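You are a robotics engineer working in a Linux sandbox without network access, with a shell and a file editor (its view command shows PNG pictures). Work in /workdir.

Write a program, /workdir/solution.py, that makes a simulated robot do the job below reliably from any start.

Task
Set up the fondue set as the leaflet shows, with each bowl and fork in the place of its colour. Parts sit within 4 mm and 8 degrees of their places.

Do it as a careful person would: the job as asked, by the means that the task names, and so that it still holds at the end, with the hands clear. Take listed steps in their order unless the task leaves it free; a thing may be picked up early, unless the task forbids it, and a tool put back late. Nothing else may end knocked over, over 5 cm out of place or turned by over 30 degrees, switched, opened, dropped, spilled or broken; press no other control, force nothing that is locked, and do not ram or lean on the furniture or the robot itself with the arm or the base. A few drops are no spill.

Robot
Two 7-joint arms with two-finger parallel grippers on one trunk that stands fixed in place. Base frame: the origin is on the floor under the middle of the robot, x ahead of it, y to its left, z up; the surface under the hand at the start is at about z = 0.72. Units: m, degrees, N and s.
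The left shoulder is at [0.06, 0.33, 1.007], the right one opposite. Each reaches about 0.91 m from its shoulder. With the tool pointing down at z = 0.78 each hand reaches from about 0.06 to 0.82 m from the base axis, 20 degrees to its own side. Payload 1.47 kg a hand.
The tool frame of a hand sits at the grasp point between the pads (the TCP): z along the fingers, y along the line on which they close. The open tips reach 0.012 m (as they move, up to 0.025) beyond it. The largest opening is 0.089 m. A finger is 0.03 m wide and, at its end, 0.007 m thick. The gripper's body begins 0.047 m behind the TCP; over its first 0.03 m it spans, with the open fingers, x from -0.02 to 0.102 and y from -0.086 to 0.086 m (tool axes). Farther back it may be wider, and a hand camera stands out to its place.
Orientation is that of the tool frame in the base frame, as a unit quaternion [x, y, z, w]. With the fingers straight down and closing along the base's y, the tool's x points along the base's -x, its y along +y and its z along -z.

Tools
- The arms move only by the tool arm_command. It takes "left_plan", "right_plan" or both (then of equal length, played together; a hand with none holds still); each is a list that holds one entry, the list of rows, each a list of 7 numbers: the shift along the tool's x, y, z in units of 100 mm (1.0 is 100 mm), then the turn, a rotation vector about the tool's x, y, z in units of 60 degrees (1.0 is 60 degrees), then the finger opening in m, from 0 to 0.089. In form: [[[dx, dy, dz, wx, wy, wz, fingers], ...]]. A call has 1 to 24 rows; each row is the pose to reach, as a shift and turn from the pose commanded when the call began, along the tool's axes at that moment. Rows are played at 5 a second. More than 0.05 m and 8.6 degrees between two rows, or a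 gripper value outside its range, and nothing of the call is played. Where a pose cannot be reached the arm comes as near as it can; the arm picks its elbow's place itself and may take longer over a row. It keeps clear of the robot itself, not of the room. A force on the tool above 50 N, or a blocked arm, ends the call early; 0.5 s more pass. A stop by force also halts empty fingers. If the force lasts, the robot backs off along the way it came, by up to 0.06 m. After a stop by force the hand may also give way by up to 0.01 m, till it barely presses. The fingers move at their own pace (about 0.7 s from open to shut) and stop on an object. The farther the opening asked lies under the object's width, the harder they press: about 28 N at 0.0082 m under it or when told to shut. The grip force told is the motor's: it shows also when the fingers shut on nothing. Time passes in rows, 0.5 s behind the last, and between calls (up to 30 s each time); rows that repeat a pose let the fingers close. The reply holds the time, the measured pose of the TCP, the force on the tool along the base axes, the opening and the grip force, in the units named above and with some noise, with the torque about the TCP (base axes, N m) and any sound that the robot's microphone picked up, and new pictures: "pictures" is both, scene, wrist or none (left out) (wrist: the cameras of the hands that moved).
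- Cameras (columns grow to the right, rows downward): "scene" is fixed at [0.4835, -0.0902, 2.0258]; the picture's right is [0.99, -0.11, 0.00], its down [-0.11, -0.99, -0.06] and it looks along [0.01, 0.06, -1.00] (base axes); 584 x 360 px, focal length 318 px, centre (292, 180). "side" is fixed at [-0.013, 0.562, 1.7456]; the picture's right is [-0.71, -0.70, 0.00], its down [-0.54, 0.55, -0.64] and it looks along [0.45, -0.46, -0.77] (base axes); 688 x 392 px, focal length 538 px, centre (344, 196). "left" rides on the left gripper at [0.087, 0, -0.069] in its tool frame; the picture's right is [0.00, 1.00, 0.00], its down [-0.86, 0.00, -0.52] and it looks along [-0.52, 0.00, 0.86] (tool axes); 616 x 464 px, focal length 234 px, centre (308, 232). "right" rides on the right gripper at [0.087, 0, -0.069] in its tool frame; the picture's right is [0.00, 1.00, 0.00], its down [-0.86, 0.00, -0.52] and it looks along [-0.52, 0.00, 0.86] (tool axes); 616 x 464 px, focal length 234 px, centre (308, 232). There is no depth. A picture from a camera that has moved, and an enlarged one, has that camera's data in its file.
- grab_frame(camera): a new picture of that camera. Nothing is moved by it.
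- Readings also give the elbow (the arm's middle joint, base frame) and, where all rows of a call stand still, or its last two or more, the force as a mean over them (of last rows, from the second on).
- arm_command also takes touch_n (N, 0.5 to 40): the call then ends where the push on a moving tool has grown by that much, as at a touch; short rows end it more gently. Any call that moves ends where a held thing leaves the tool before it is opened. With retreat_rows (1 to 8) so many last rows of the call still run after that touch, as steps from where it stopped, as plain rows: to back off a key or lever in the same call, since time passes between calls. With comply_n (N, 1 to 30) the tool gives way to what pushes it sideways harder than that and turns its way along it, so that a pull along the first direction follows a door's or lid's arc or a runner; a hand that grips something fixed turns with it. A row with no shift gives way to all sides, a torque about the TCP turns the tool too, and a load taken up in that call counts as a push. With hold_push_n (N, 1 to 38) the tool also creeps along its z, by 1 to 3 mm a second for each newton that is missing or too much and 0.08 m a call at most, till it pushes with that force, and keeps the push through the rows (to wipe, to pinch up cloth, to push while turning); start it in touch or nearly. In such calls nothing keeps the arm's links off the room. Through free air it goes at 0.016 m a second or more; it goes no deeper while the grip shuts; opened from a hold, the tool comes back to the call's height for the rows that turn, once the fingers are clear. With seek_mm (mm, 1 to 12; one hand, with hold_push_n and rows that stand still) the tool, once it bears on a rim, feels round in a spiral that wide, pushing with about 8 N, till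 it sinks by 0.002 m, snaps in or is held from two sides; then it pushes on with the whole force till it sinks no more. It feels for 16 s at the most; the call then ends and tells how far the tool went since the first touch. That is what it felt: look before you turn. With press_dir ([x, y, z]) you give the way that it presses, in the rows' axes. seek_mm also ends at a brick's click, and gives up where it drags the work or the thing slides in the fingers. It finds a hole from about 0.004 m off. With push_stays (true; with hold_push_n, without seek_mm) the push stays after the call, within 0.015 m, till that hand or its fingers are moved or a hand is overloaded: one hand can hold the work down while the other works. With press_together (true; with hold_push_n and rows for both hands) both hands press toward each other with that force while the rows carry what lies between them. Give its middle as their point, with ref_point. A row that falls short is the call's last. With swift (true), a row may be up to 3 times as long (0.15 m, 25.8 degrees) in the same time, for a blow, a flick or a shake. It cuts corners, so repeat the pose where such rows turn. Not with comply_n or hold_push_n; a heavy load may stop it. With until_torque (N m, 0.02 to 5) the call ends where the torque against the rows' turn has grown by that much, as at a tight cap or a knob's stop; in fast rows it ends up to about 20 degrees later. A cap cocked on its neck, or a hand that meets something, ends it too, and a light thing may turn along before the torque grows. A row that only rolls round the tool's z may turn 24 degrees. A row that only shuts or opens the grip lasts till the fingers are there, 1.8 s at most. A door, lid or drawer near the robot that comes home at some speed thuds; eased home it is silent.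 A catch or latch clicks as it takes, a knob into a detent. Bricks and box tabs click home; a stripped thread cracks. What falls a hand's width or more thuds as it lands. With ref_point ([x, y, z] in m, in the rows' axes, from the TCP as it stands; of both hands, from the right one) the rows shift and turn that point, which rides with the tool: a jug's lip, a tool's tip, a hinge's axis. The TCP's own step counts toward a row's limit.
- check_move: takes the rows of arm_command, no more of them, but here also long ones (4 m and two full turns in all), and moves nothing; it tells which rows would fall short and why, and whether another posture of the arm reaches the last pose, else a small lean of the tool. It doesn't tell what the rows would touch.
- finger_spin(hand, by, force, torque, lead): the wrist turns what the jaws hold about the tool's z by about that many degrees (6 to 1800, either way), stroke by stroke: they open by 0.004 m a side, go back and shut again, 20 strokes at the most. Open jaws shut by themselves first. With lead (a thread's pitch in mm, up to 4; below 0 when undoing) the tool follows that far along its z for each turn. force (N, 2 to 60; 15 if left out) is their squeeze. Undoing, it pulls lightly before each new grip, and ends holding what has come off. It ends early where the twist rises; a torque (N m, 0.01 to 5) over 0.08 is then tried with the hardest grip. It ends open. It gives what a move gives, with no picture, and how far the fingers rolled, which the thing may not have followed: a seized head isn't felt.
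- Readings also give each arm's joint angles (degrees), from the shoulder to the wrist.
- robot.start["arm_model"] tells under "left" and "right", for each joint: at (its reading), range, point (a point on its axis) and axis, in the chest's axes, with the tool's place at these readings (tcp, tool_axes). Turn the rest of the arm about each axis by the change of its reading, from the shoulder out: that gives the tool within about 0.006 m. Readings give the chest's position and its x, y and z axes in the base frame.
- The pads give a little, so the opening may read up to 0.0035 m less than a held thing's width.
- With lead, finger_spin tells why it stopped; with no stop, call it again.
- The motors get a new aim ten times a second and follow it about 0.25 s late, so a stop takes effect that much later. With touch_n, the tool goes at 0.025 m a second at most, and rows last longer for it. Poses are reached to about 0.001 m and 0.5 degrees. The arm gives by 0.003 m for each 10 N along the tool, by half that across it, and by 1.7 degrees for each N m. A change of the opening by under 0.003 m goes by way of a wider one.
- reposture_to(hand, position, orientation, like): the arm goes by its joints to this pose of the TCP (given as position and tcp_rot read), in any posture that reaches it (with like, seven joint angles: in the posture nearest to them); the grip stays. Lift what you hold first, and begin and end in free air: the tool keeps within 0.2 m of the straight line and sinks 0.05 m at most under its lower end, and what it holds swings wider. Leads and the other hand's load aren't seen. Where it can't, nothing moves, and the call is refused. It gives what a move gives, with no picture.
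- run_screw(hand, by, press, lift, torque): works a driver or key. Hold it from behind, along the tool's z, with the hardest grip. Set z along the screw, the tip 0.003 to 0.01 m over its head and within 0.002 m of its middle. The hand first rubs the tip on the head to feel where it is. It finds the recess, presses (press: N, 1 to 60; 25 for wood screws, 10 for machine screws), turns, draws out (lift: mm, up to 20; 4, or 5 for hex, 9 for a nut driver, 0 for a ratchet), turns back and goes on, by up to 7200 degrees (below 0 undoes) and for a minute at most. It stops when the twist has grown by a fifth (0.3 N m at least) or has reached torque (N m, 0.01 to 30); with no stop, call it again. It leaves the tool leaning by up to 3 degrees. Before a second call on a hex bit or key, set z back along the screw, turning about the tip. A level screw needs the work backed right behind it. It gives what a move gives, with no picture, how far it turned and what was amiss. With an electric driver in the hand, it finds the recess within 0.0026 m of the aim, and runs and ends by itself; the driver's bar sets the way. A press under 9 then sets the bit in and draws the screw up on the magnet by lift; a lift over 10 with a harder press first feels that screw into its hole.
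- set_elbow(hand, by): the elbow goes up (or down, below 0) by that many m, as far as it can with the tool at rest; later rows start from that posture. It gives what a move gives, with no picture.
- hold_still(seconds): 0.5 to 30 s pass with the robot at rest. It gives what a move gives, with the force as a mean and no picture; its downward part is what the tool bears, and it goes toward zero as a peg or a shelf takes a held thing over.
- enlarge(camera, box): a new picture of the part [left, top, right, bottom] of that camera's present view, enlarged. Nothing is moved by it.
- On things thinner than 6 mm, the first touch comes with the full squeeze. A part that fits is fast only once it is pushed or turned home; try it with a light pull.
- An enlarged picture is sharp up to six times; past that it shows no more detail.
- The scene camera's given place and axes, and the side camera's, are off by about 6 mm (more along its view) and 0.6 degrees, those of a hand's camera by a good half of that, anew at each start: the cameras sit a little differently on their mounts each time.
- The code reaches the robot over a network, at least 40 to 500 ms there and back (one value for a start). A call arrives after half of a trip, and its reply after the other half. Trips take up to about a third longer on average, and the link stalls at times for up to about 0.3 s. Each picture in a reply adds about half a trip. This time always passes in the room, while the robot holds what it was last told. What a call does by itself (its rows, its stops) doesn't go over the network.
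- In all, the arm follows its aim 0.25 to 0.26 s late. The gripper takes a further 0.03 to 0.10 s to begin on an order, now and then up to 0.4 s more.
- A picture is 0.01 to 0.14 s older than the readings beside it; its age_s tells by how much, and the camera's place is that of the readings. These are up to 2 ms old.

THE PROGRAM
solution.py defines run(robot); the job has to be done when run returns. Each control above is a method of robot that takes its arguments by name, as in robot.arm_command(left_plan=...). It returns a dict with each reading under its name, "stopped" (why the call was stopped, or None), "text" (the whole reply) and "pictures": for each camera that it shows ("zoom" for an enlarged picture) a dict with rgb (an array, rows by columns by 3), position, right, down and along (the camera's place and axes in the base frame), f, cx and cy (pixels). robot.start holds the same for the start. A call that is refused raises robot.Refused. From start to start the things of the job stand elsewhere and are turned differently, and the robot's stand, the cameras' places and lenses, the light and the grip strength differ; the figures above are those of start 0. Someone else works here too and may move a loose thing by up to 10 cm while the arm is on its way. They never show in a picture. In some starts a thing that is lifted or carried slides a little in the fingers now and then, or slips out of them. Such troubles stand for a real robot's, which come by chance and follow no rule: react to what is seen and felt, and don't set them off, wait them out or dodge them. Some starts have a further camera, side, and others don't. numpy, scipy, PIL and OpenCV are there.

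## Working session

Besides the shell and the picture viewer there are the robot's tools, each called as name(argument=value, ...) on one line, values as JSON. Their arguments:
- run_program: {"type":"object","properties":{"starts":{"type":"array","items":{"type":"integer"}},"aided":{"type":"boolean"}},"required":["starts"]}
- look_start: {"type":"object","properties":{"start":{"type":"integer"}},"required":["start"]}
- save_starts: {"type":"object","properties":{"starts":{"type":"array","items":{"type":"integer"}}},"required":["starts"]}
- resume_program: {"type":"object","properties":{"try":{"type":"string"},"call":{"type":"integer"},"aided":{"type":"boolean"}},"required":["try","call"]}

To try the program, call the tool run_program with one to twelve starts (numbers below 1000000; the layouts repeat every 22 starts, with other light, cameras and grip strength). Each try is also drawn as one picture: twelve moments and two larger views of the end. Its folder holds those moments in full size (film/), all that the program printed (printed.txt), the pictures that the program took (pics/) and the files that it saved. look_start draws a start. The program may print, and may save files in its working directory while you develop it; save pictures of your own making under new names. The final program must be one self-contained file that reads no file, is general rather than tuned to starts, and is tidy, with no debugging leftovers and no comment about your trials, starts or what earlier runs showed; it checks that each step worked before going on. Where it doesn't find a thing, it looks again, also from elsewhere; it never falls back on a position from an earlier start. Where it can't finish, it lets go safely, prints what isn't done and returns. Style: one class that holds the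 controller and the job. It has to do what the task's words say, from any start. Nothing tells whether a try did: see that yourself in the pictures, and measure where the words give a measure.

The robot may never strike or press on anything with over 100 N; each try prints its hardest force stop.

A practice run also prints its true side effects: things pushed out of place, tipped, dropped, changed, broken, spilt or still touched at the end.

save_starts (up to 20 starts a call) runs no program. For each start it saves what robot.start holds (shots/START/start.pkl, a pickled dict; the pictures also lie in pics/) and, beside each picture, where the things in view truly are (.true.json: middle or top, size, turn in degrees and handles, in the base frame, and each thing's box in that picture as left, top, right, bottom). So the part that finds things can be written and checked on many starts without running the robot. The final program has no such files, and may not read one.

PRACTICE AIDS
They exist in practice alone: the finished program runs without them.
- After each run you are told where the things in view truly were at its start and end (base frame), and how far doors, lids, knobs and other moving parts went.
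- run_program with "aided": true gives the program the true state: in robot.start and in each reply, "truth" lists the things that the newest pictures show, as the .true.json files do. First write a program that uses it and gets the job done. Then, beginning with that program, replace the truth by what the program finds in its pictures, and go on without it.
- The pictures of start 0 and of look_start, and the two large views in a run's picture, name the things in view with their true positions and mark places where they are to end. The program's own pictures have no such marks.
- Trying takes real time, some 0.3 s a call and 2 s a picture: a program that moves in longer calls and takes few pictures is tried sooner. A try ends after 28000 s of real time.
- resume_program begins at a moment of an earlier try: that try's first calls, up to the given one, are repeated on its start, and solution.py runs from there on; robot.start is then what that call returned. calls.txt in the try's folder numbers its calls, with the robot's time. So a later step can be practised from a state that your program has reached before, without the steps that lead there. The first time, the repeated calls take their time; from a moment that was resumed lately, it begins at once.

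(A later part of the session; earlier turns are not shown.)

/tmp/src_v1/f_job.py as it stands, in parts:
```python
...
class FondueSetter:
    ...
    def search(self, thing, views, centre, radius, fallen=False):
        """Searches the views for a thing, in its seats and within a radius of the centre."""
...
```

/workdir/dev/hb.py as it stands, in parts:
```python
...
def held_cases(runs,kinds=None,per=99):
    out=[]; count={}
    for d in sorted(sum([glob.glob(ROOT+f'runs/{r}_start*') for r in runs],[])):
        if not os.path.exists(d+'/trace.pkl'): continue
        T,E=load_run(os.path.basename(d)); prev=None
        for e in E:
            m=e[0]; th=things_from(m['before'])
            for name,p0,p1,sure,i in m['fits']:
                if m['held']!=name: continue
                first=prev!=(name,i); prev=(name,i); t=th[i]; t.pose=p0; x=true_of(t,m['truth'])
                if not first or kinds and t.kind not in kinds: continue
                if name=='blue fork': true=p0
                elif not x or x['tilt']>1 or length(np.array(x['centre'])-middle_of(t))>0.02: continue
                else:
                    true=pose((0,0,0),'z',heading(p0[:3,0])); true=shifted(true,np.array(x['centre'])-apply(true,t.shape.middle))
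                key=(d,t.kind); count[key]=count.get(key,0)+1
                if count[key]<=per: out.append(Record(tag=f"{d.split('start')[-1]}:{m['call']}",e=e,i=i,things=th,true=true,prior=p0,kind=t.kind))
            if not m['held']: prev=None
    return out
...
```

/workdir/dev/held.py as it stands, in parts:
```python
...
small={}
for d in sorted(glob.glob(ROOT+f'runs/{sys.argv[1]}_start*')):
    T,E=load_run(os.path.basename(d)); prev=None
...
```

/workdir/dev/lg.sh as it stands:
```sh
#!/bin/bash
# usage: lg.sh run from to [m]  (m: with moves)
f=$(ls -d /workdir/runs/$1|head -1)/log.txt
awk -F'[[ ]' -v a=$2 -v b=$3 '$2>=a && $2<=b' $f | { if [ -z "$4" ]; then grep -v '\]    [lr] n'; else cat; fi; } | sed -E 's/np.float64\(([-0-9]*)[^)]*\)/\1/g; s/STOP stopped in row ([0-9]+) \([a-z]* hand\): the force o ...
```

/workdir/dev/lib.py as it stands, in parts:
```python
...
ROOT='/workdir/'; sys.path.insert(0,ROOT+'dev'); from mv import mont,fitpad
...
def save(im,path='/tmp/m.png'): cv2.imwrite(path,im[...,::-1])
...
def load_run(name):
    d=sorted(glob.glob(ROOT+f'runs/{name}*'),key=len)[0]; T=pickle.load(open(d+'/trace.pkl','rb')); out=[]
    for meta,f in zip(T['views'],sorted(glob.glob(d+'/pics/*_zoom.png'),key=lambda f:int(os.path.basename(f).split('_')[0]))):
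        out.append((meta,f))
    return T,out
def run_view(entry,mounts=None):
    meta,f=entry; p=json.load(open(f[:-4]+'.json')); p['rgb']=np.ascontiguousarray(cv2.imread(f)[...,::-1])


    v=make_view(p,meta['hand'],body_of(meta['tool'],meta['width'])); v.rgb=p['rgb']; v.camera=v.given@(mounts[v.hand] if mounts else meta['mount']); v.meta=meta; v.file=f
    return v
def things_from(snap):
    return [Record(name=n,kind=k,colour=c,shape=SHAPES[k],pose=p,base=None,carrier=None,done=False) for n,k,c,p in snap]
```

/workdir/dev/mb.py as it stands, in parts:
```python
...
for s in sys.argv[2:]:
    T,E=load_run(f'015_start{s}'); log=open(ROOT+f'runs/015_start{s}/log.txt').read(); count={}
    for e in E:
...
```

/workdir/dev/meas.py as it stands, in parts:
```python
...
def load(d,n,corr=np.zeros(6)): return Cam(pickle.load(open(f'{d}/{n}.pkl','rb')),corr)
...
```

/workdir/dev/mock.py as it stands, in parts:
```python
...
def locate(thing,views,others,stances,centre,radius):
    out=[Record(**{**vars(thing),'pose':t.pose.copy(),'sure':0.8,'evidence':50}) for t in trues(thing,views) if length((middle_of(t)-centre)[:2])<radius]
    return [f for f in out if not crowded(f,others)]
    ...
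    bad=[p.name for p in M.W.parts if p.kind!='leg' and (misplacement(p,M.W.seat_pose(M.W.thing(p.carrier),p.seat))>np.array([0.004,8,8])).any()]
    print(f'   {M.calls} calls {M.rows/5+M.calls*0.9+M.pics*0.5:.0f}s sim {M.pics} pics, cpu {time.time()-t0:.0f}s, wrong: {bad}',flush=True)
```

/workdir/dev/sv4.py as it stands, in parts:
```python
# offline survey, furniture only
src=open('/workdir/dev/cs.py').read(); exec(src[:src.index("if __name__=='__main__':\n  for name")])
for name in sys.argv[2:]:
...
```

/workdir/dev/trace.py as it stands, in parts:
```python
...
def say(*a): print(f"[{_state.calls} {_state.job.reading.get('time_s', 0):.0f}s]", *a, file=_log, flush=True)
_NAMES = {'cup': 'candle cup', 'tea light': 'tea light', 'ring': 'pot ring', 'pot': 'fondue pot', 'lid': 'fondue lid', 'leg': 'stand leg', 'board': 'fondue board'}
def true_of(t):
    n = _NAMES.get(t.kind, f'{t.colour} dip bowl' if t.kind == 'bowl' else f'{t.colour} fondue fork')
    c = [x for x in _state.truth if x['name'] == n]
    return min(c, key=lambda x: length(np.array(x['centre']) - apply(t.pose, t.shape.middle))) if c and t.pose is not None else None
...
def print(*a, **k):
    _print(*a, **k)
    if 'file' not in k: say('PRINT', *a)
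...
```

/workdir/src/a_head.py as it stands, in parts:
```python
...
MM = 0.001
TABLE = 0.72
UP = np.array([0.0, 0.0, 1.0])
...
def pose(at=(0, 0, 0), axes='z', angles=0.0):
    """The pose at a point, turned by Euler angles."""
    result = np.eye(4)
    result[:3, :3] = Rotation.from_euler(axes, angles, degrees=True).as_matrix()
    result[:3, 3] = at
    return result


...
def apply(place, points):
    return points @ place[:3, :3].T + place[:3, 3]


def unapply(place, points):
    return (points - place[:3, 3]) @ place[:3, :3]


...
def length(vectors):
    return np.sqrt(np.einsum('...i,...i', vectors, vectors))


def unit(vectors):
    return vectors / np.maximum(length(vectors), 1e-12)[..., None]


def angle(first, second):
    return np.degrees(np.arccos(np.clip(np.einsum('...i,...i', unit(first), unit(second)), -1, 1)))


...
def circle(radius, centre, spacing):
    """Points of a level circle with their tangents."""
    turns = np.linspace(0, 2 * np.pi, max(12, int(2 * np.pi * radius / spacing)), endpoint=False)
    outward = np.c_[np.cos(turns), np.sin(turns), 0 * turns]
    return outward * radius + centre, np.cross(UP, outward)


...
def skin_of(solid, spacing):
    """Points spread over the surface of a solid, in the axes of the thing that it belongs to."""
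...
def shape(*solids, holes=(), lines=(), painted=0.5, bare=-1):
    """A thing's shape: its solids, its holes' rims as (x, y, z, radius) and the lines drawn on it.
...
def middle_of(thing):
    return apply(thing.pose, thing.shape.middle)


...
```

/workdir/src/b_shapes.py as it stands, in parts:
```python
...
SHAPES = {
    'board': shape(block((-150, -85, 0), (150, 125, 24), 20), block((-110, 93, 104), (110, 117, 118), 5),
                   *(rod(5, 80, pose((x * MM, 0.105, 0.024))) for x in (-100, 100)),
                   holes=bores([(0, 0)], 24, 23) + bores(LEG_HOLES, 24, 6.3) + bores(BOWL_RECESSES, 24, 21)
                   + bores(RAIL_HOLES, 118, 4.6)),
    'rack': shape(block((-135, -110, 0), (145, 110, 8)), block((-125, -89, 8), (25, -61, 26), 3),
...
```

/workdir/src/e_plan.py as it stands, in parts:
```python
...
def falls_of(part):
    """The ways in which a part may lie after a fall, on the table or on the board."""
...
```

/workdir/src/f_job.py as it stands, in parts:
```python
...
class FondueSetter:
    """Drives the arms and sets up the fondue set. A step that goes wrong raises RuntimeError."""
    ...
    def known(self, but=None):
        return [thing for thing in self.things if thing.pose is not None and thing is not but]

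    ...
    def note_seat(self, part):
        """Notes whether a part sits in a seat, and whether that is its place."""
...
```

```bash
cd /workdir; cat dev/vv.py; W=150 dev/lg.sh 017_start46 55 135 | head -60
```

```text
# usage: vv.py [-p|-b] [-s scale] start:call ...   (run number from env R) -- views with the fitted outlines
exec(open('/workdir/dev/lib.py').read())
A=sys.argv[1:]; scale=1
if '-s' in A: i=A.index('-s'); scale=float(A[i+1]); del A[i:i+2]
ims=[]
for a in [a for a in A if not a.startswith('-')]:
    s,c=a.split(':'); T,E=load_run(f"{os.environ['R']}_start{s}"); e=min(E,key=lambda e:abs(e[0]['call']-int(c))); v=run_view(e); th=things_from(e[0]['before'])
    for f in e[0]['fits']: th[f[4]].pose=f[2]
    im=v.rgb.copy() if '-p' in A else draw(v,th,scale=1)
    cv2.putText(im,f"{s}:{e[0]['call']}",(5,24),0,0.8,(255,255,0),2); ims.append(im)
    if '-b' in A: ims.append(np.uint8(255*(v.rgb/255.)**0.7))
n=2 if len(ims)<=4 else 3 if len(ims)<=9 else 4
while len(ims)%n: ims.append(0*ims[0])
save(cv2.resize(np.vstack([np.hstack(ims[i:i+n]) for i in range(0,len(ims),n)]),None,fx=scale,fy=scale,interpolation=cv2.INTER_AREA))
55 DROP cup [0.438 -0.194 0.879] foot 0.866
56 hold_still None
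57 PRINT Setback: the cup slipped out of the fingers.
62 set_elbow 0.063 None el 192 -> 42 tool moved 0.3
62 PRINT Setback: the right hand found no way.
67 set_elbow 0.159 None el 306 -> 59 tool moved 0.6
67 PRINT Setback: the right hand found no way.
73 set_elbow 0.05 None el 172 -> 42 tool moved 0.9
73 PRINT Setback: the right hand found no way.
81 spot_anyhow cup False
88 cup FAILED 0.24 moved [0.256 -.000 .701] tilt 97.4 | err [-145. 180.2 -43.3] t 129
89 set_elbow 0.134 None el 284 -> 65 tool moved 0.0
93 set_elbow 0.114 None el 259 -> 56 tool moved 0.7
96 cup FAILED 0.33 moved [.256 -0.046 .705] tilt 96.3 | err [-144.3 135. -39.9] t 129
97 set_elbow 0.18 None el 329 -> 64 tool moved 0.2
101 set_elbow 0.147 None el 298 -> 59 tool moved 0.9
104 cup FAILED 0.08 moved [.333 -.051 0.849] tilt 109.0 | err [-67.8 129.4 104.] t 129
104 spot_anyhow cup False
105 set_elbow 0.159 None el 309 -> 29 tool moved 0.3
111 set_elbow 0.076 None el 212 -> 58 tool moved 0.1
114 cup FAILED 0.51 moved [.549 -.204 .755] tilt 104.8 | err [148.2 -23.9 10.3] t 129
120 cup OK 0.64 moved [.608 -.644 .743] tilt 73.8 | err [207.5 -463.8 -1.1] t 129
120 spot_anyhow cup True
120 PLAN cup right lean 70 width 45 cost 1.58 to ('board', (0, 0, 12), 190)
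124 cup FAILED 0.16 moved [10. -5.6 9.] [.618 -.650 .752] tilt 0.0 | err [217.5 -469.4 7.9] t 129
124 PRINT Setback: the cup is not where it was.
131 cup FAILED 0.29 moved [.533 -.473 .714] tilt 58.5 | err [132.6 -292.5 -30.3] t 129
135 set_elbow 0.125 None el 239 -> 60 tool moved 0.5
```

```bash
cd /workdir; cat > dev/drops.py <<'E'
# usage: drops.py run [all]  -- where dropped parts landed and how the recovery went
exec(open('/workdir/dev/lib.py').read())
import re,collections
NAMES={'cup':'candle cup','tea light':'tea light','ring':'pot ring','pot':'fondue pot','lid':'fondue lid','leg':'stand leg'}
def tname(n): return NAMES.get(n) or (n.replace('bowl','dip bowl').replace('fork','fondue fork'))
for d in sorted(glob.glob(ROOT+f'runs/{sys.argv[1]}_start*'),key=lambda d:int(d.split('start')[-1])):
    L=open(d+'/log.txt').read().split('\n'); T=pickle.load(open(d+'/trace.pkl','rb'))['views']; s=d.split('start')[-1]
    for i,l in enumerate(L):
        m=re.match(r'\[(\d+) \d+s\] DROP (.*) \[(.*)\] foot (\S+)',l)
        if not m: continue
        c,name=int(m[1]),m[2]; at=np.array(m[3].split(),float)
        j=next((j for j in range(i,len(L)) if 'RESULT '+name in L[j] or 'GIVEUP' in L[j]),len(L)-1); ok=' ok ' in L[j]
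        if ok and len(sys.argv)<3: continue
        before=[v for v in T if v['call']<c][-1]; board=before['before'][0][3]; land=None
        old=[x['centre'] for v in T if c-60<v['call']<c for x in v['truth'] if x['name']==tname(name)]
        for v in [v for v in T if v['call']>c][:8]:
            cs=[x for x in v['truth'] if x['name']==tname(name) and (name!='leg' or x['tilt']>20)]
            if cs: land=min(cs,key=lambda x:length(np.array(x['centre'])-at)); break
        sb=collections.Counter(re.sub(r'the |Setback: |\.$|'+name+' ?','',x.split('PRINT ')[1])[:28] for x in L[i+1:j] if 'PRINT' in x and 'slipped' not in x)
        found=sum('spot_anyhow' in x and 'True' in x for x in L[i:j]); nf=sum('spot_anyhow' in x and 'False' in x for x in L[i:j])
        print(f"{s}:{c} {name} fall {float(m[4])-.72:.2f}",'?' if not land else f"moved {length(np.array(land['centre'])[:2]-at[:2]):.2f} {land['centre']} brd {(unapply(board,np.array(land['centre']))/MM).round().astype(int)} t{land['tilt']}",'ok' if ok else 'FAIL',f'+{found}-{nf}',dict(sb))
E
python dev/drops.py 017 all | sed -E "s/ +/ /g; s/\[ /[/g; s/'//g" | cut -c1-230
```

```text
46:55 cup fall 0.15 moved 0.04 [0.401, -0.181, 0.745] brd [152 118 25] t129 FAIL +22-3 {right hand found no way: 3, is not where it was: 11, no hand can bring to its pla: 11, grip on missed: 2}
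46:555 ring fall 0.14 moved 0.02 [0.601, -0.276, 0.744] brd [-39 230 24] t0 ok +1-0 {}
46:602 blue bowl fall 0.05 moved 0.00 [0.426, -0.02, 0.753] brd [113 -41 33] t0 ok +1-0 {}
46:633 green bowl fall 0.09 moved 0.04 [0.44, 0.349, 0.749] brd [66 -407 29] t0 ok +1-0 {}
46:699 red bowl fall 0.05 moved 0.03 [0.418, 0.256, 0.749] brd [97 -317 29] t0 ok +1-0 {grip on missed: 1}
46:753 blue fork fall 0.14 ? ok +1-0 {}
46:817 green fork fall 0.14 moved 0.02 [0.569, -0.07, 0.813] brd [-25 21 93] t79 FAIL +2-18 {no hand can bring to its pla: 2}
46:985 yellow fork fall 0.14 moved 0.03 [0.537, 0.029, 0.814] brd [-2 -80 94] t90 ok +2-0 {board is not where it was: 1, is not where it was: 1, does not go where it should: 1}
46:1147 red fork fall 0.14 moved 0.03 [0.63, -0.007, 0.78] brd [-92 -36 60] t90 ok +1-0 {}
46:1289 lid fall 0.20 moved 0.02 [0.577, -0.405, 0.757] brd [-4 356 37] t0 ok +1-0 {}
48:71 cup fall 0.05 moved 0.00 [0.647, -0.125, 0.744] brd [1 -1 24] t0 ok +1-0 {}
48:101 tea light fall 0.10 moved 0.05 [0.544, -0.477, 0.736] brd [361 -70 16] t180 FAIL +4-0 {no hand can bring to its pla: 4}
48:178 leg fall 0.05 ? FAIL +8-13 {is not where it was: 7, left hand found no way: 3, no hand can bring to its pla: 1}
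48:546 leg fall 0.07 ? FAIL +5-13 {is not where it was: 5, grip on missed: 1, left hand found no way: 3}
48:835 blue bowl fall 0.05 moved 0.02 [0.531, -0.046, 0.741] brd [-67 -124 21] t0 ok +1-0 {}
48:898 yellow bowl fall 0.05 moved 0.05 [0.647, -0.023, 0.765] brd [-102 -11 45] t0 ok +1-0 {}
48:1067 green fork fall 0.14 moved 0.03 [0.737, -0.161, 0.751] brd [28 92 31] t90 FAIL +4-0 {no hand can bring to its pla: 4}
48:1117 yellow fork fall 0.14 moved 0.07 [0.63, 0.201, 0.735] brd [-322 -48 15] t90 ok +1-0 {}
49:95 leg fall 0.14 moved 0.03 [0.495, 0.12, 0.729] brd [149 123 9] t97 FAIL +4-0 {grip on missed: 1, right hand met something: 1, no hand can bring to its pla: 4}
49:197 leg fall 0.14 moved 0.06 [0.489, 0.118, 0.726] brd [145 131 6] t90 FAIL +2-0 {left hand found no way: 4}
49:276 blue bowl fall 0.08 moved 0.02 [0.551, 0.148, 0.749] brd [181 73 29] t0 ok +1-0 {}
49:339 yellow bowl fall 0.05 moved 0.00 [0.555, -0.146, 0.753] brd [-112 42 33] t0 ok +1-0 {}
49:368 red bowl fall 0.11 moved 0.12 [0.686, -0.204, 0.747] brd [-158 -94 27] t83 ok +1-0 {}
49:435 green fork fall 0.19 moved 0.02 [0.622, 0.179, 0.824] brd [218 2 104] t0 ok +1-3 {}
49:487 yellow fork fall 0.14 moved 0.02 [0.454, -0.045, 0.727] brd [-19 151 7] t90 FAIL +4-0 {no hand can bring to its pla: 4}
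49:539 red fork fall 0.14 moved 0.04 [0.538, 0.11, 0.751] brd [142 80 31] t90 ok +1-0 {}
50:53 cup fall 0.15 moved 0.03 [0.505, -0.328, 0.751] brd [44 312 31] t90 FAIL +4-0 {is not where it was: 4, right hand found no way: 1}
50:202 leg fall 0.05 moved 0.01 [0.451, 0.013, 0.75] brd [51 -32 30] t90 ok +1-0 {}
50:245 ring fall 0.13 moved 0.04 [0.534, -0.061, 0.748] brd [-21 52 28] t0 FAIL +4-11 {right hand found no way: 1, left hand found no way: 2, no hand can bto its place: 4}
50:516 blue bowl fall 0.05 moved 0.05 [0.352, 0.122, 0.741] brd [134 -154 21] t0 ok +1-0 {}
50:561 green bowl fall 0.07 moved 0.02 [0.396, -0.061, 0.764] brd [116 33 44] t94 ok +2-0 {is not where it was: 1}
50:640 yellow bowl fall 0.11 moved 0.05 [0.568, 0.16, 0.754] brd [-85 -163 34] t70 ok +1-1 {}
50:725 red bowl fall 0.05 moved 0.04 [0.55, 0.119, 0.746] brd [-61 -125 26] t18 ok +1-0 {}
50:769 blue fork fall 0.14 ? ok +1-0 {board is not where it was: 1}
50:826 green fork fall 0.14 moved 0.07 [0.592, -0.051, 0.759] brd [-80 50 39] t96 FAIL +4-0 {no hand can bring to its pla: 4}
51:140 leg fall 0.07 ? FAIL +0-15 {right hand found no way: 2}
51:342 leg fall 0.05 moved 0.06 [0.508, 0.129, 0.73] brd [107 -139 10] t97 ok +1-0 {grip on missed: 1}
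51:487 blue bowl fall 0.05 moved 0.04 [0.523, 0.3, 0.749] brd [87 -309 29] t0 ok +1-0 {}
51:531 green bowl fall 0.21 moved 0.10 [0.839, 0.402, 0.741] brd [-231 -404 21] t180 ok +1-0 {}
51:597 yellow bowl fall 0.11 moved 0.06 [0.444, 0.254, 0.741] brd [168 -266 21] t0 ok +2-0 {is not where it was: 1}
51:656 red bowl fall 0.09 moved 0.04 [0.676, 0.372, 0.749] brd [-67 -378 29] t0 ok +1-0 {}
51:701 blue fork fall 0.14 ? ok +1-0 {board is not where it was: 1}
51:769 green fork fall 0.14 moved 0.04 [0.6, -0.048, 0.751] brd [20 40 31] t90 FAIL +4-0 {no hand can bring to its pla: 4}
51:814 yellow fork fall 0.14 moved 0.04 [0.682, 0.264, 0.735] brd [-70 -270 15] t90 ok +1-0 {}
51:872 red fork fall 0.14 moved 0.05 [0.678, 0.076, 0.751] brd [-61 -82 31] t90 ok +1-0 {}
53:65 cup fall 0.05 moved 0.04 [0.497, -0.143, 0.744] brd [-5 -99 24] t55 FAIL +12-15 {is not where it was: 8, no hand can bring to its pla: 4, grip on missed: 1}
53:548 leg fall 0.15 ? FAIL +20-28 {left hand found no way: 2, no hand can bring to its pla: 10, is not where it was: 10, grip on missed: 4}
53:1390 leg fall 0.15 moved 0.03 [0.415, -0.035, 0.75] brd [-64 23 30] t90 ok +1-0 {}
53:1433 leg fall 0.10 moved 0.04 [0.515, -0.094, 0.75] brd [22 -54 30] t90 ok +1-0 {}
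53:1480 blue bowl fall 0.11 moved 0.01 [0.576, -0.034, 0.765] brd [94 -7 45] t0 ok +1-0 {}
53:1540 yellow bowl fall 0.14 moved 0.05 [0.446, 0.199, 0.767] brd [12 247 47] t0 ok +1-0 {}
53:1602 blue fork fall 0.14 ? ok +1-0 {board is not where it was: 1}
53:1662 green fork fall 0.14 moved 0.01 [0.577, 0.149, 0.727] brd [131 172 7] t90 FAIL +4-0 {no hand can bring to its pla: 4}
53:1715 yellow fork fall 0.14 moved 0.08 [0.525, 0.321, 0.735] brd [114 351 15] t90 FAIL +1-0 {board is not where it was: 1, left hand found no way: 4}
53:1758 red fork fall 0.14 moved 0.41 [0.186, 0.484, 0.007] brd [-186 577 -713] t90 FAIL +0-17 {}
54:115 leg fall 0.05 moved 0.01 [0.542, 0.181, 0.731] brd [-192 -72 11] t100 ok +1-0 {}
54:199 leg fall 0.07 moved 0.12 [0.45, 0.187, 0.726] brd [-189 -161 6] t90 ok +1-0 {}
54:350 ring fall 0.11 moved 0.03 [0.556, -0.063, 0.76] brd [45 -22 40] t12 FAIL +2-27 {no hand can bto its place: 2, left hand found no way: 4, right hand found no way: 1}
54:930 blue bowl fall 0.06 moved 0.11 [0.46, -0.028, 0.746] brd [23 -121 26] t70 FAIL +1-0 {does not go where it should: 4}
54:1042 green bowl fall 0.05 moved 0.00 [0.613, -0.136, 0.759] brd [109 45 39] t22 ok +2-0 {is not where it was: 1}
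54:1095 yellow bowl fall 0.05 moved 0.06 [0.596, 0.153, 0.748] brd [-175 -12 28] t49 ok +1-3 {}
54:1210 blue fork fall 0.14 ? ok +1-0 {}
54:1276 green fork fall 0.14 moved 0.07 [0.744, 0.092, 0.727] brd [-135 143 7] t90 FAIL +4-0 {no hand can bring to its pla: 4}
54:1322 yellow fork fall 0.14 moved 0.05 [0.624, 0.198, 0.741] brd [-223 9 21] t101 FAIL +1-0 {board is not where it was: 1, right hand found no way: 4}
56:73 tea light fall 0.08 moved 0.04 [0.677, -0.261, 0.733] brd [241 191 13] t17 ok +1-0 {}
56:127 leg fall 0.05 moved 0.06 [0.533, 0.072, 0.75] brd [-101 67 30] t90 ok +1-0 {}
56:275 green bowl fall 0.07 moved 0.02 [0.497, -0.124, 0.765] brd [93 19 45] t0 ok +1-0 {}
56:351 red bowl fall 0.05 moved 0.06 [0.357, 0.114, 0.741] brd [-153 -107 21] t0 ok +1-0 {}
56:395 blue fork fall 0.14 ? FAIL +5-0 {board is not where it was: 1, is not where it was: 1, no hand can bring to its pla: 4}
56:498 yellow fork fall 0.14 moved 0.10 [0.633, 0.133, 0.729] brd [-156 169 9] t92 ok +2-0 {}
56:577 red fork fall 0.14 moved 0.12 [0.563, -0.072, 0.751] brd [44 88 31] t90 FAIL +4-1 {no hand can bring to its pla: 4}
```

```bash
cd /workdir; W=150 dev/lg.sh 017_start46 55 68 m | cut -c1-130; echo; W=150 dev/lg.sh 017_start49 205 224 m| cut -c1-130; echo; W=150 dev/lg.sh 017_start53 1722 1730 m| cut -c1-130
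```

```text
55 r n6 at [.438 -.193 .902] [3.7 -0.4 -0.4] miss [-0.4 1.1 -2.2] 0.7 w 74.7 F [0.1, 0.9, -0.2] el 4 
55 DROP cup [0.438 -0.194 0.879] foot 0.866
56 hold_still None
57 r n5 at [.438 -.193 0.903] [3.2 -0.5 0.] miss [0.1 -0.1 -0.1] 0.6 w 0.1 F [-0.7, -0.6, 0.2] el 2 
57 PRINT Setback: the cup slipped out of the fingers.
58 r n6 at [.392 -.209 .943] [20.1 10. -0.3] miss [0.6 0.6 0.9] 0.4 w 88.7 F [-0.4, 0.0, 0.5] el 4 
60 r n19 at [.205 -.089 .873] [-20. 30.1 0.4] miss [0.5 1.5 -1.6] 0.4 w 88.7 F [-0.5, -0.6, 0.2] el 192 
62 set_elbow 0.063 None el 192 -> 42 tool moved 0.3
62 PRINT Setback: the right hand found no way.
63 r n24 at [0.291 -.158 .931] [17.6 22.8 0.4] miss [-1.2 -1.8 0.9] 0.2 w 88.7 F [0.3, 0.3, 0.0] el 106 
64 r n24 at [.391 -.233 .932] [66.1 20.1 -0.] miss [0.9 1.1 1.3] 0.3 w 88.7 F [0.4, 0.4, -0.1] el 271 
65 r n16 at [.444 -.276 .931] [94.6 19.6 0.2] miss [-0. -0.1 0.2] 0.5 w 88.7 F [-0.5, 0.4, 0.5] el 306 
67 set_elbow 0.159 None el 306 -> 59 tool moved 0.6
67 PRINT Setback: the right hand found no way.
68 r n24 at [.397 -.146 0.932] [-33.7 19.9 0.2] miss [-0.6 0.9 0.5] 0.3 w 88.7 F [0.1, 0.2, 0.7] el 71 

205 r n6 at [.463 -.021 .912] [108.8 29.8 -0.] miss [-0.5 -0.4 0.4] 0.3 w 88.6 F [0.3, -0.2, -0.4] el 17 
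206 leg OK 0.93 moved [.426 .090 .725] tilt 89.9 | err [0.5 -0.3 -0.2] t 90
206 spot_anyhow leg True
206 PLAN leg left lean 70 width 12 cost 2.93 to ('board', (40, -23, 12), 240)
207 r n24 at [.336 -.552 1.1176] [-30. -0.2 -0.1] miss [6.2 -2.4 -2.4] 0.2 w 88.6 F [1.0, 0.4, 0.5] el 57 
208 r n2 at [.329 -.549 1.1195] [-29.8 -0.1 -0.] miss [-0.4 0.2 -0.5] 0.2 w 88.6 F [-0.8, 0.4, 0.3] el 62 
209 set_elbow 0.087 None el 255 -> 109 tool moved 0.3
210 l n24 at [.367 .227 .900] [81.9 -14.3 8.] miss [0.5 -0.2 -2.2] 0.3 w 25.8 F [0.7, -0.2, 0.2] el 58 
211 l n11 at [.380 .107 .822] [106.8 -19.7 10.2] miss [-0.6 1. 1.5] 0.5 w 25.8 F [0.2, -0.4, -0.4] el 7 
213 l n4 at [.430 .116 .791] [106.9 -19.5 10.8] miss [1.4 -1.1 -0.7] 0.2 w 25.8 F [-0.1, 0.9, -0.1] el 34 
214 leg OK 0.92 moved [0.4 0.4 0.3] [.426 .091 .726] tilt 90.1 | err [0.9 0.1 0.2] t 90
215 l n3 T4 at [.425 .117 0.772] [106.3 -19.6 10.8] miss [-1.1 -0.4 -0.8] 0.5 w 25.8 F [-0.5, 0.7, 0.4] el 37 
216 l n4 T4 at [.423 .117 .753] [106.7 -20. 10.4] miss [0.9 0.3 2.2] 0.3 w 25.8 F [0.2, 0.4, 0.2] el 42 
217 l n3 at [.423 .117 .753] [106.7 -20. 10.4] miss [-0.1 0.1 0.1] 0.0 w 11.2 F [-0.3, -0.6, 0.3] el 42 
218 l n6 T20 at [.422 .117 .798] [106.7 -19.9 10.5] miss [-0.5 0.2 -0.4] 0.1 w 11.2 F [0.4, 0.5, -0.4] el 27 
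219 l n24 at [.484 .091 .980] [46. 2.5 7.4] miss [-0. 0.1 0.2] 0.5 w 11.2 F [-0.2, -0.4, -1.6] el 22 
220 l n24 at [.577 .053 .979] [-44.4 38.5 3.1] miss [0.9 -0.4 -0.2] 0.3 w 11.2 F [0.4, -0.3, -0.1] el 10 
221 l n24 at [.590 .048 .979] [-59.6 45. 2.3] miss [-56.7 23.9 121.9] 62.3 w 0.0 F [0.6, 1.0, 0.6] el 19 STOP stopped in row 6 (le
221 PRINT Setback: the leg slipped out of the fingers.
222 l n12 at [.555 .057 .967] [-28.7 9.9 0.4] miss [-0.9 0.1 0.4] 0.4 w 89.1 F [0.2, 0.0, 0.2] el 44 
224 l n14 at [0.53 .103 .881] [-95.6 30.2 -0.2] miss [-0.5 0.4 2.1] 0.3 w 89.1 F [0.1, 0.4, -1.1] el 39 

1722 l n24 at [.472 .242 .880] [54.1 29.5 -0.] miss [0.8 1.9 0.8] 0.2 w 88.8 F [0.4, 0.1, 0.9] el 267 
1723 l n4 at [.471 .233 .858] [58.8 29.9 -0.2] miss [-0.5 -0.1 -0.4] 0.4 w 88.8 F [0.2, -0.1, 1.3] el 281 
1724 yellow fork OK 0.67 moved [.524 .321 .734] tilt 90.4 | err [-0.4 0.1 -0.8] t 90
1724 spot_anyhow yellow fork True
1724 PLAN yellow fork left lean -90 width 13 cost 2.25 to ('board', (-24, 105, 32), 0)
1725 set_elbow 0.134 None el 281 -> 51 tool moved 0.4
1726 l n14 at [0.458 .271 .808] [-7.9 0.4 9.9] miss [-0.5 -0.1 0.3] 0.3 w 26.5 F [0.1, -0.1, -0.1] el 37 
1728 l n5 at [.467 .319 .796] [-7.8 0.2 9.8] miss [2.3 -0.8 -0.4] 0.4 w 26.5 F [-0.4, 0.4, 0.8] el 45 
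1729 yellow fork OK 0.73 moved [-0.3 0.1 0.4] [.524 .321 .734] tilt 89.5 | err [-0.6 0.3 -0.4] t 90
1730 l n3 T4 at [.464 .323 .779] [-8.4 -0.6 10.7] miss [-1.1 0.3 1.] 0.6 w 26.5 F [0.1, 0.4, -0.4] el 61 
```

```bash
cd /workdir; for f in runs/017*/log.txt; do awk -v f=$f '/DROP/{d=NR} /slipped out/{ if (NR-d>4) print f, $0}' $f; done | cut -c1-120; W=130 dev/lg.sh 017_start50 53 100 | grep -v set_elbow | head -24; R=017 python dev/vv.py -p -s 0.6 46:59 46:61 50:57 50:64 53:69 53:75
```

```text
runs/017_start49/log.txt [221 807s] PRINT Setback: the leg slipped out of the fingers.
runs/017_start56/log.txt [527 1505s] PRINT Setback: the yellow fork slipped out of the fingers.
53 DROP cup [0.515 -0.299 0.878] foot 0.866
54 hold_still None
55 PRINT Setback: the cup slipped out of the fingers.
62 cup FAILED 0.43 moved [.496 -.147 .716] tilt 63.6 | err [-8.4 180.8 -34.5] t 90
68 cup FAILED 0.23 moved [.569 -.144 .728] tilt 70.7 | err [64.1 183.6 -22.3] t 90
74 cup OK 0.66 moved [.504 -.327 .751] tilt 89.3 | err [-0.3 0.6 0.9] t 90
74 spot_anyhow cup True
74 PLAN cup right lean -80 width 45 cost 0.29 to [0.455 -0.393 0.75]
79 cup OK 0.55 moved [-1.1 0.2 -0.2] [.503 -.327 .751] tilt 85.7 | err [-1.4 0.8 0.7] t 90
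86 cup OK 0.81 moved [-1.2 -1. -1.7] [.453 -.407 0.774] tilt 90.5 | err [-1.3 -2.2 -1.] t 86
88 set_in True left -0.5
93 cup OK 0.55 moved [0.6 3.2 0.9] [.455 -.402 .751] tilt 85.2 | err [-0.5 -1.2 0.4] t 90
93 PLAN cup right lean 60 width 45 cost 1.28 to ('board', (0, 0, 12), 10)
98 cup FAILED 0.37 moved [0.2 -2.4 2.2] [.455 -.404 .753] tilt 86.0 | err [-0.3 -3.5 2.6] t 90
98 PRINT Setback: the cup is not where it was.
```

View /tmp/m.png

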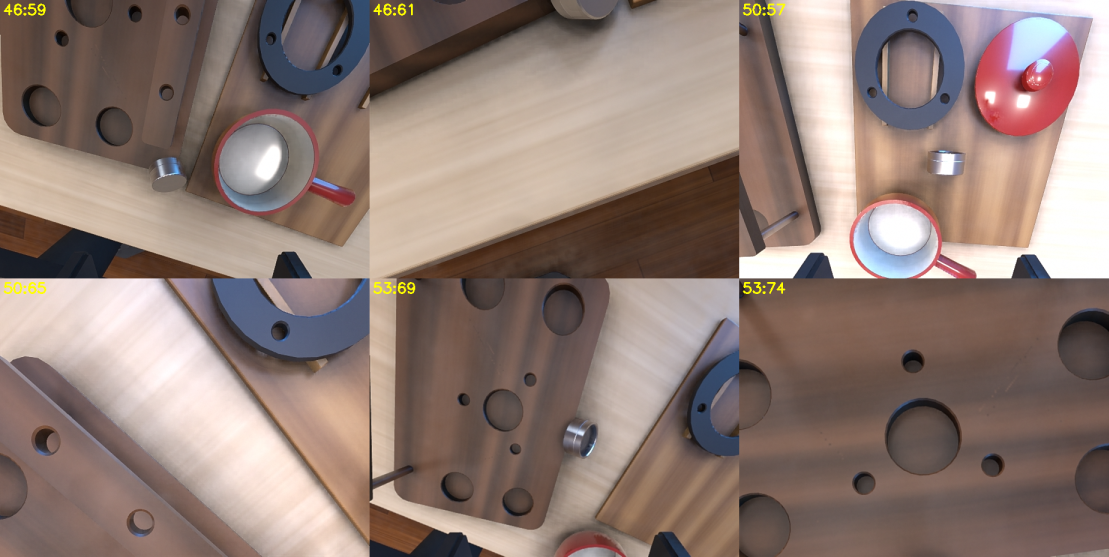

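```bash
cd /workdir; R=017 python dev/vv.py -p -s 0.55 48:182 48:550 51:144 53:552 50:249 54:354 48:105 54:934 46:821; W=120 dev/lg.sh 017_start54 930 1011 | grep -v set_elbow | head -14
```

```text
930 DROP blue bowl [0.518 -0.117 0.803] foot 0.782
931 hold_still None
932 PRINT Setback: the blue bowl slipped out of the fingers.
940 blue bowl OK 0.74 moved [.459 -.028 .746] tilt 70.0 | err [-0.6 -0.7 0.5] t 70
940 spot_anyhow blue bowl True
940 PLAN blue bowl right lean 40 width 56 cost 1.67 to ('board', (112, -42, 12), 300)
948 blue bowl OK 0.74 moved [0.4 -0.3 0.] [.459 -0.029 .746] tilt 70.5 | err [-0.3 -1. 0.6] t 70
955 blue bowl OK 0.88 moved [-0.3 0.5 0.5] [.525 -0.125 .790] tilt 0.8 | err [0.4 -0. -0.3] t 1
955 board OK 0.65 moved [0.4 0.2 0.] [.603 -.024 0.779] tilt 0.0 | err [0.6 -0.2 0.] t 0
958 set_in False left 37.0
959 blue bowl OK 0.91 moved [0. 0. 0.] [.527 -.126 .790] tilt 0.6 | err [-0.1 0.4 0.5] t 0
959 board OK 0.66 moved [-0.3 0.3 0.] [.603 -.023 0.779] tilt 0.0 | err [0.3 0.1 0.] t 0
962 set_in False left 36.0
962 PRINT Setback: the blue bowl does not go where it should.
```

View /tmp/m.png

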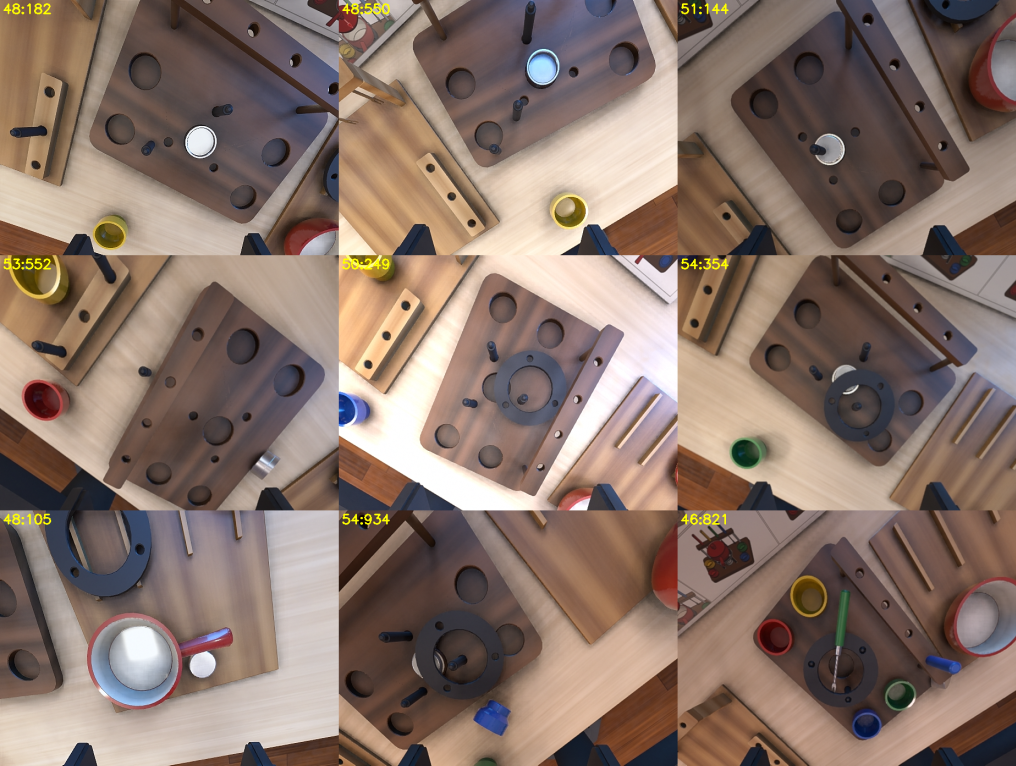

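```bash
cd /workdir; cat > dev/cases.py <<'E'
# worlds at the moments when a dropped part had been found
exec(open('/workdir/dev/lib.py').read())
import re
def job_from(snap):
    J=FondueSetter(Record(start=pickle.load(open(ROOT+'shots/0/start.pkl','rb')),Refused=KeyError))
    for t,e in zip(J.things,snap): t.pose=None if e[3] is None or e[3][0,3]>1.5 else e[3].copy()
    for p in J.parts:
        if p.pose is not None: J.note_seat(p)
    return J
def collect(runs):
    out=[]
    for d in sorted(d for r in runs for d in glob.glob(ROOT+f'runs/{r}_start*')):
        L=open(d+'/log.txt').read().split('\n'); T=pickle.load(open(d+'/trace.pkl','rb'))['views']; old=[]
        for i,l in enumerate(L):
            m=re.match(r'\[(\d+) \d+s\] spot_anyhow (.*) True',l)
            if not m: continue
            v=[v for v in T if v['call']==int(m[1])][0]; f=v['fits'][-1]; snap=list(v['before']); snap[f[4]]=(*snap[f[4]][:3],f[2])
            e=re.search(r'err \[(.*?)\]',L[i-1]+L[i-2])
            if e and length(np.array(e[1].split(),float))>25 or any(length(f[2][:3,3]-o)<0.01 for o in old): continue
            old.append(f[2][:3,3]); out.append((d.split('/')[-1].replace('_start',' ')+':'+m[1],snap,f[4],'no hand' in L[i+1]))
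    return out
def top_view(J,part,size=300,half=0.16,extra=()):
    im=np.full((size,size,3),255,np.uint8); c=middle_of(part); px=lambda P:np.c_[-(P-c)[:,1],-(P-c)[:,0]]*size/2/half+size/2
    pts=[(p[2],p,(255,0,0) if t is part else None) for t in J.known() for p in apply(t.pose,np.vstack([skin_of(s,0.003) for s in t.shape.solids])) if length((p-c)[:2])<half*1.5]
    pts.sort(key=lambda e:e[0]+(e[2] is not None)); U=px(np.array([e[1] for e in pts])).astype(int)
    for (z,p,col),u in zip(pts,U): g=int(np.clip(235-(z-.72)*1800,0,255)); cv2.circle(im,tuple(map(int,u)),2,col or (g,g,g),-1)
    for P,col in extra:
        for u in px(P).astype(int): cv2.circle(im,tuple(map(int,u)),1,col,-1)
    return im
def sheet(ims,n=5):
    while len(ims)%n: ims.append(0*ims[0])
    save(np.vstack([np.hstack([cv2.rectangle(i,(0,0),i.shape[1::-1],(0,0,255),1) for i in ims[k:k+n]]) for k in range(0,len(ims),n)]))
if __name__=='__main__':
    C=collect(sys.argv[1:]); pickle.dump(C,open('/tmp/cases.pkl','wb')); ims=[]
    for name,snap,i,bad in C:
        if bad:
            J=job_from(snap); im=top_view(J,J.things[i],260); cv2.putText(im,f'{name[2:]} t{angle(J.things[i].pose[:3,2],UP):.0f} z{middle_of(J.things[i])[2]:.3f}',(3,14),0,0.5,(0,0,255),1); ims.append(im)
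    print(len(C),len(ims)); sheet(ims)
E
python dev/cases.py 016 017
```

```text
73 11
```

View /tmp/m.png

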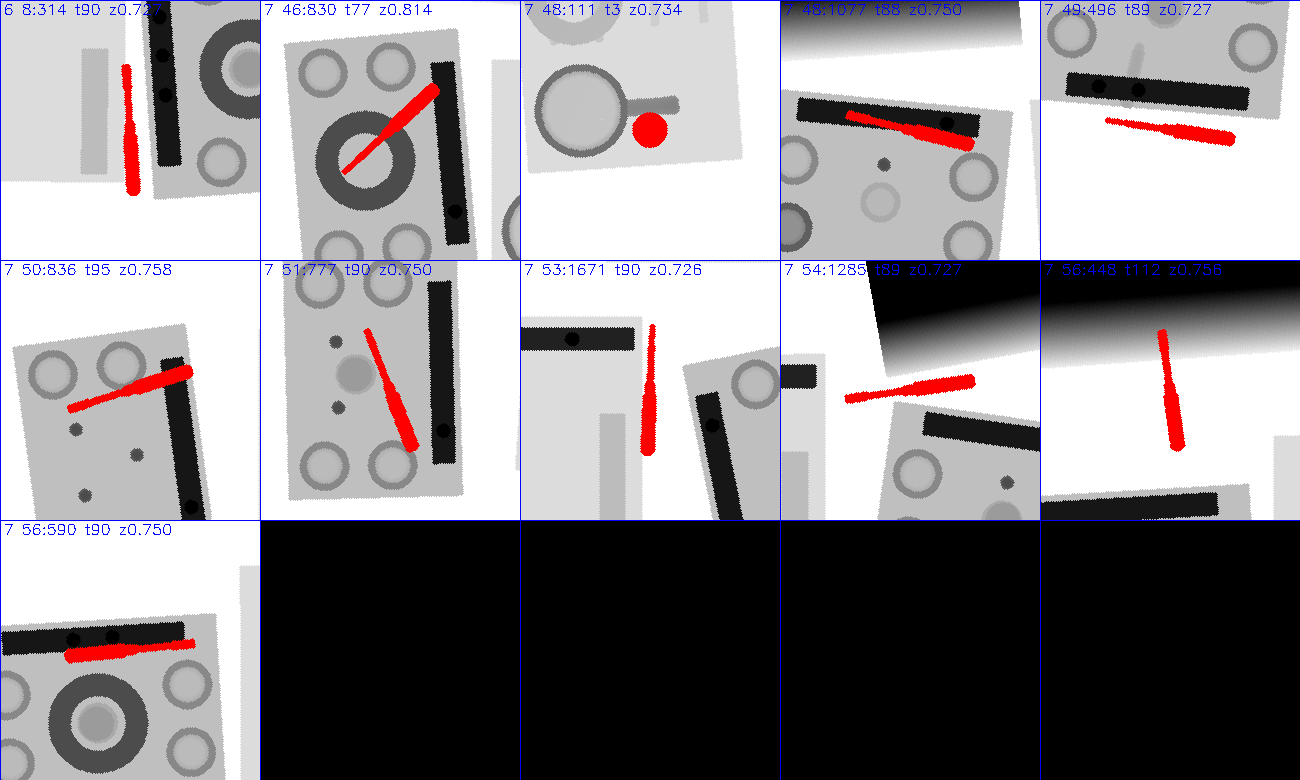

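```bash
cd /workdir; cat > dev/fb.py <<'E'
# bench: finding fallen parts in the first wide view after each drop.  usage: fb.py part/2 [patch.py]
exec(open('/workdir/dev/lib.py').read())
import re
NAMES={'cup':'candle cup','tea light':'tea light','ring':'pot ring','pot':'fondue pot','lid':'fondue lid','leg':'stand leg'}
def tname(n): return NAMES.get(n) or (n.replace('bowl','dip bowl').replace('fork','fondue fork'))
def falls(runs=('017',)):
    out=[]
    for d in sorted(d for r in runs for d in glob.glob(ROOT+f'runs/{r}_start*')):
        T,E=load_run(os.path.basename(d))
        for l in open(d+'/log.txt'):
            m=re.match(r'\[(\d+) \d+s\] DROP (.*) \[(.*)\] foot (\S+)',l)
            if not m or m[2]=='blue fork': continue
            c,name,at=int(m[1]),m[2],np.array(m[3].split(),float); es=[e for e in E if e[0]['call']>c]; snap=es[0][0]['before']
            i=[i for i,e in enumerate(snap) if e[0]==name and e[3] is None][0]; kn=[apply(e[3],SHAPES[e[1]].middle) for e in snap if e[0]==name and e[3] is not None]
            cs=[x for x in es[0][0]['truth'] if x['name']==tname(name) and all(length(k-x['centre'])>0.01 for k in kn)]
            if cs: x=min(cs,key=lambda x:length(np.array(x['centre'])-at))
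            if cs and length((at-x['centre'])[:2])<0.15: out.append((f"{d.split('start')[-1]}:{c}",es[:40],i,at,x))
    return out
def world_of(e):
    th=things_from(e[0]['before'])
    return th,[t for t in th if t.pose is not None and t.pose[0,3]<1.5]
if __name__=='__main__':
    half=int(sys.argv[1]); search=lambda part,view,others,centre,radius: locate(part,[view],others,falls_of(part),centre,radius)
    for f in sys.argv[2:]: exec(open(f).read())
    F=[f for n,f in enumerate(falls()) if 'bowl' not in f[4]['name'] or f[4]['tilt']>10 or n%4==0]
    for tag,es,i,at,x in F[half::2]:
        th,others=world_of(es[0]); part=th[i]; v=run_view(es[0]); t0=time.time()
        fs=sorted(search(part,v,others,np.r_[at[:2],TABLE+0.02],0.13+part.shape.reach),key=lambda f:-f.sure); c=np.array(x['centre']); ray=unit(c-v.camera[:3,3])
        miss=[length(np.cross(middle_of(f)-c,ray)) for f in fs]; good=[k for k,m in enumerate(miss) if m<0.015]; bad=[f for f,m in zip(fs,miss) if m>=0.015]
        print(f"{tag} {part.name} t{x['tilt']}",f"{'+' if good[0]==0 else '~'}{fs[good[0]].sure:.2f} t{angle(fs[good[0]].pose[:3,2],UP):.0f}" if good else 'MISSED',f"/{bad[0].sure:.2f}" if bad else '',f'{time.time()-t0:.0f}s',flush=True)
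E
cat > dev/two.sh <<'E'
#!/bin/bash
# usage: two.sh script args...  -- runs script 0 args and script 1 args side by side
cd /workdir; export OMP_NUM_THREADS=1 OPENBLAS_NUM_THREADS=1; s=$1; shift
(timeout 570 python $s 0 "$@" > /tmp/a.txt 2>&1 & timeout 570 python $s 1 "$@" > /tmp/b.txt 2>&1; wait); cat /tmp/a.txt /tmp/b.txt
E
chmod +x dev/two.sh; dev/two.sh dev/fb.py | sed -E 's/ [a-z]+ (bowl|fork)/ \1/' | sort -k2,2 -k1,1 | paste - - - | column -t -s$'\t'
```

```text
bash: column: command not found
```

```bash
cd /workdir; cat > dev/fmt.sh <<'E'
#!/bin/bash
cat /tmp/a.txt /tmp/b.txt | sed -E 's/ (red|green|yellow) (bowl|fork)/ \2/; s/0\.([0-9][0-9])/.\1/g' | sort -k2,2 -k1,1 | paste -d'|' - - - -
E
chmod +x dev/fmt.sh; dev/fmt.sh
```

```text
50:516 blue bowl t0 +.92 t0  4s|54:930 blue bowl t70 +.83 t64  3s|46:699 bowl t0 +.87 t0  2s|49:339 bowl t0 +.93 t0  2s
49:368 bowl t83 +.68 t84  3s|50:561 bowl t94 +.73 t94  2s|50:640 bowl t70 +.63 t109  3s|50:725 bowl t18 +.88 t19  2s
51:531 bowl t180 +.72 t176  2s|54:1042 bowl t22 +.70 t172  3s|54:1095 bowl t49 +.58 t97  3s|56:275 bowl t0 +.92 t0  2s
46:55 cup t129 MISSED /.78 13s|48:71 cup t0 +.87 t178  14s|50:53 cup t90 ~.74 t90 /.78 13s|53:65 cup t55 MISSED /.82 14s
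46:1147 fork t90 +.60 t82 /.44 5s|46:817 fork t79 +.67 t89 /.62 3s|46:985 fork t90 +.54 t86  3s|48:1067 fork t90 +.70 t90 /.52 4s
48:1117 fork t90 +.61 t89  4s|49:435 fork t0 MISSED /.22 3s|49:487 fork t90 +.63 t88  3s|49:539 fork t90 ~.47 t92 /.70 2s
50:826 fork t96 +.68 t92  3s|51:769 fork t90 +.59 t88 /.48 2s|51:814 fork t90 +.63 t97  3s|51:872 fork t90 +.63 t90 /.56 5s
53:1662 fork t90 +.59 t89 /.45 3s|53:1715 fork t90 +.69 t90  3s|54:1276 fork t90 +.57 t90 /.52 1s|54:1322 fork t101 +.58 t85 /.42 4s
56:498 fork t92 +.60 t92 /.50 7s|56:577 fork t90 MISSED /.26 3s|48:178 leg t0 MISSED /.42 7s|48:546 leg t0 MISSED /.55 6s
49:197 leg t90 ~.83 t90 /.86 7s|49:95 leg t97 +.80 t96  6s|50:202 leg t90 +.83 t88 /.00 6s|51:140 leg t0 MISSED /.00 8s
51:342 leg t97 ~.83 t95 /.86 7s|53:1390 leg t90 +.83 t91  8s|53:1433 leg t90 +.84 t88 /.60 7s|53:548 leg t0 MISSED /.08 8s
54:115 leg t100 +.79 t91  6s|54:199 leg t90 +.85 t92  7s|56:127 leg t90 +.78 t88  7s|46:1289 lid t0 +.77 t0  3s
46:555 ring t0 +.76 t158  5s|50:245 ring t0 MISSED /.84 6s|54:350 ring t12 MISSED /.84 4s|48:101 tea light t180 +.94 t1  9s
56:73 tea light t17 +.93 t5  8s|||
```

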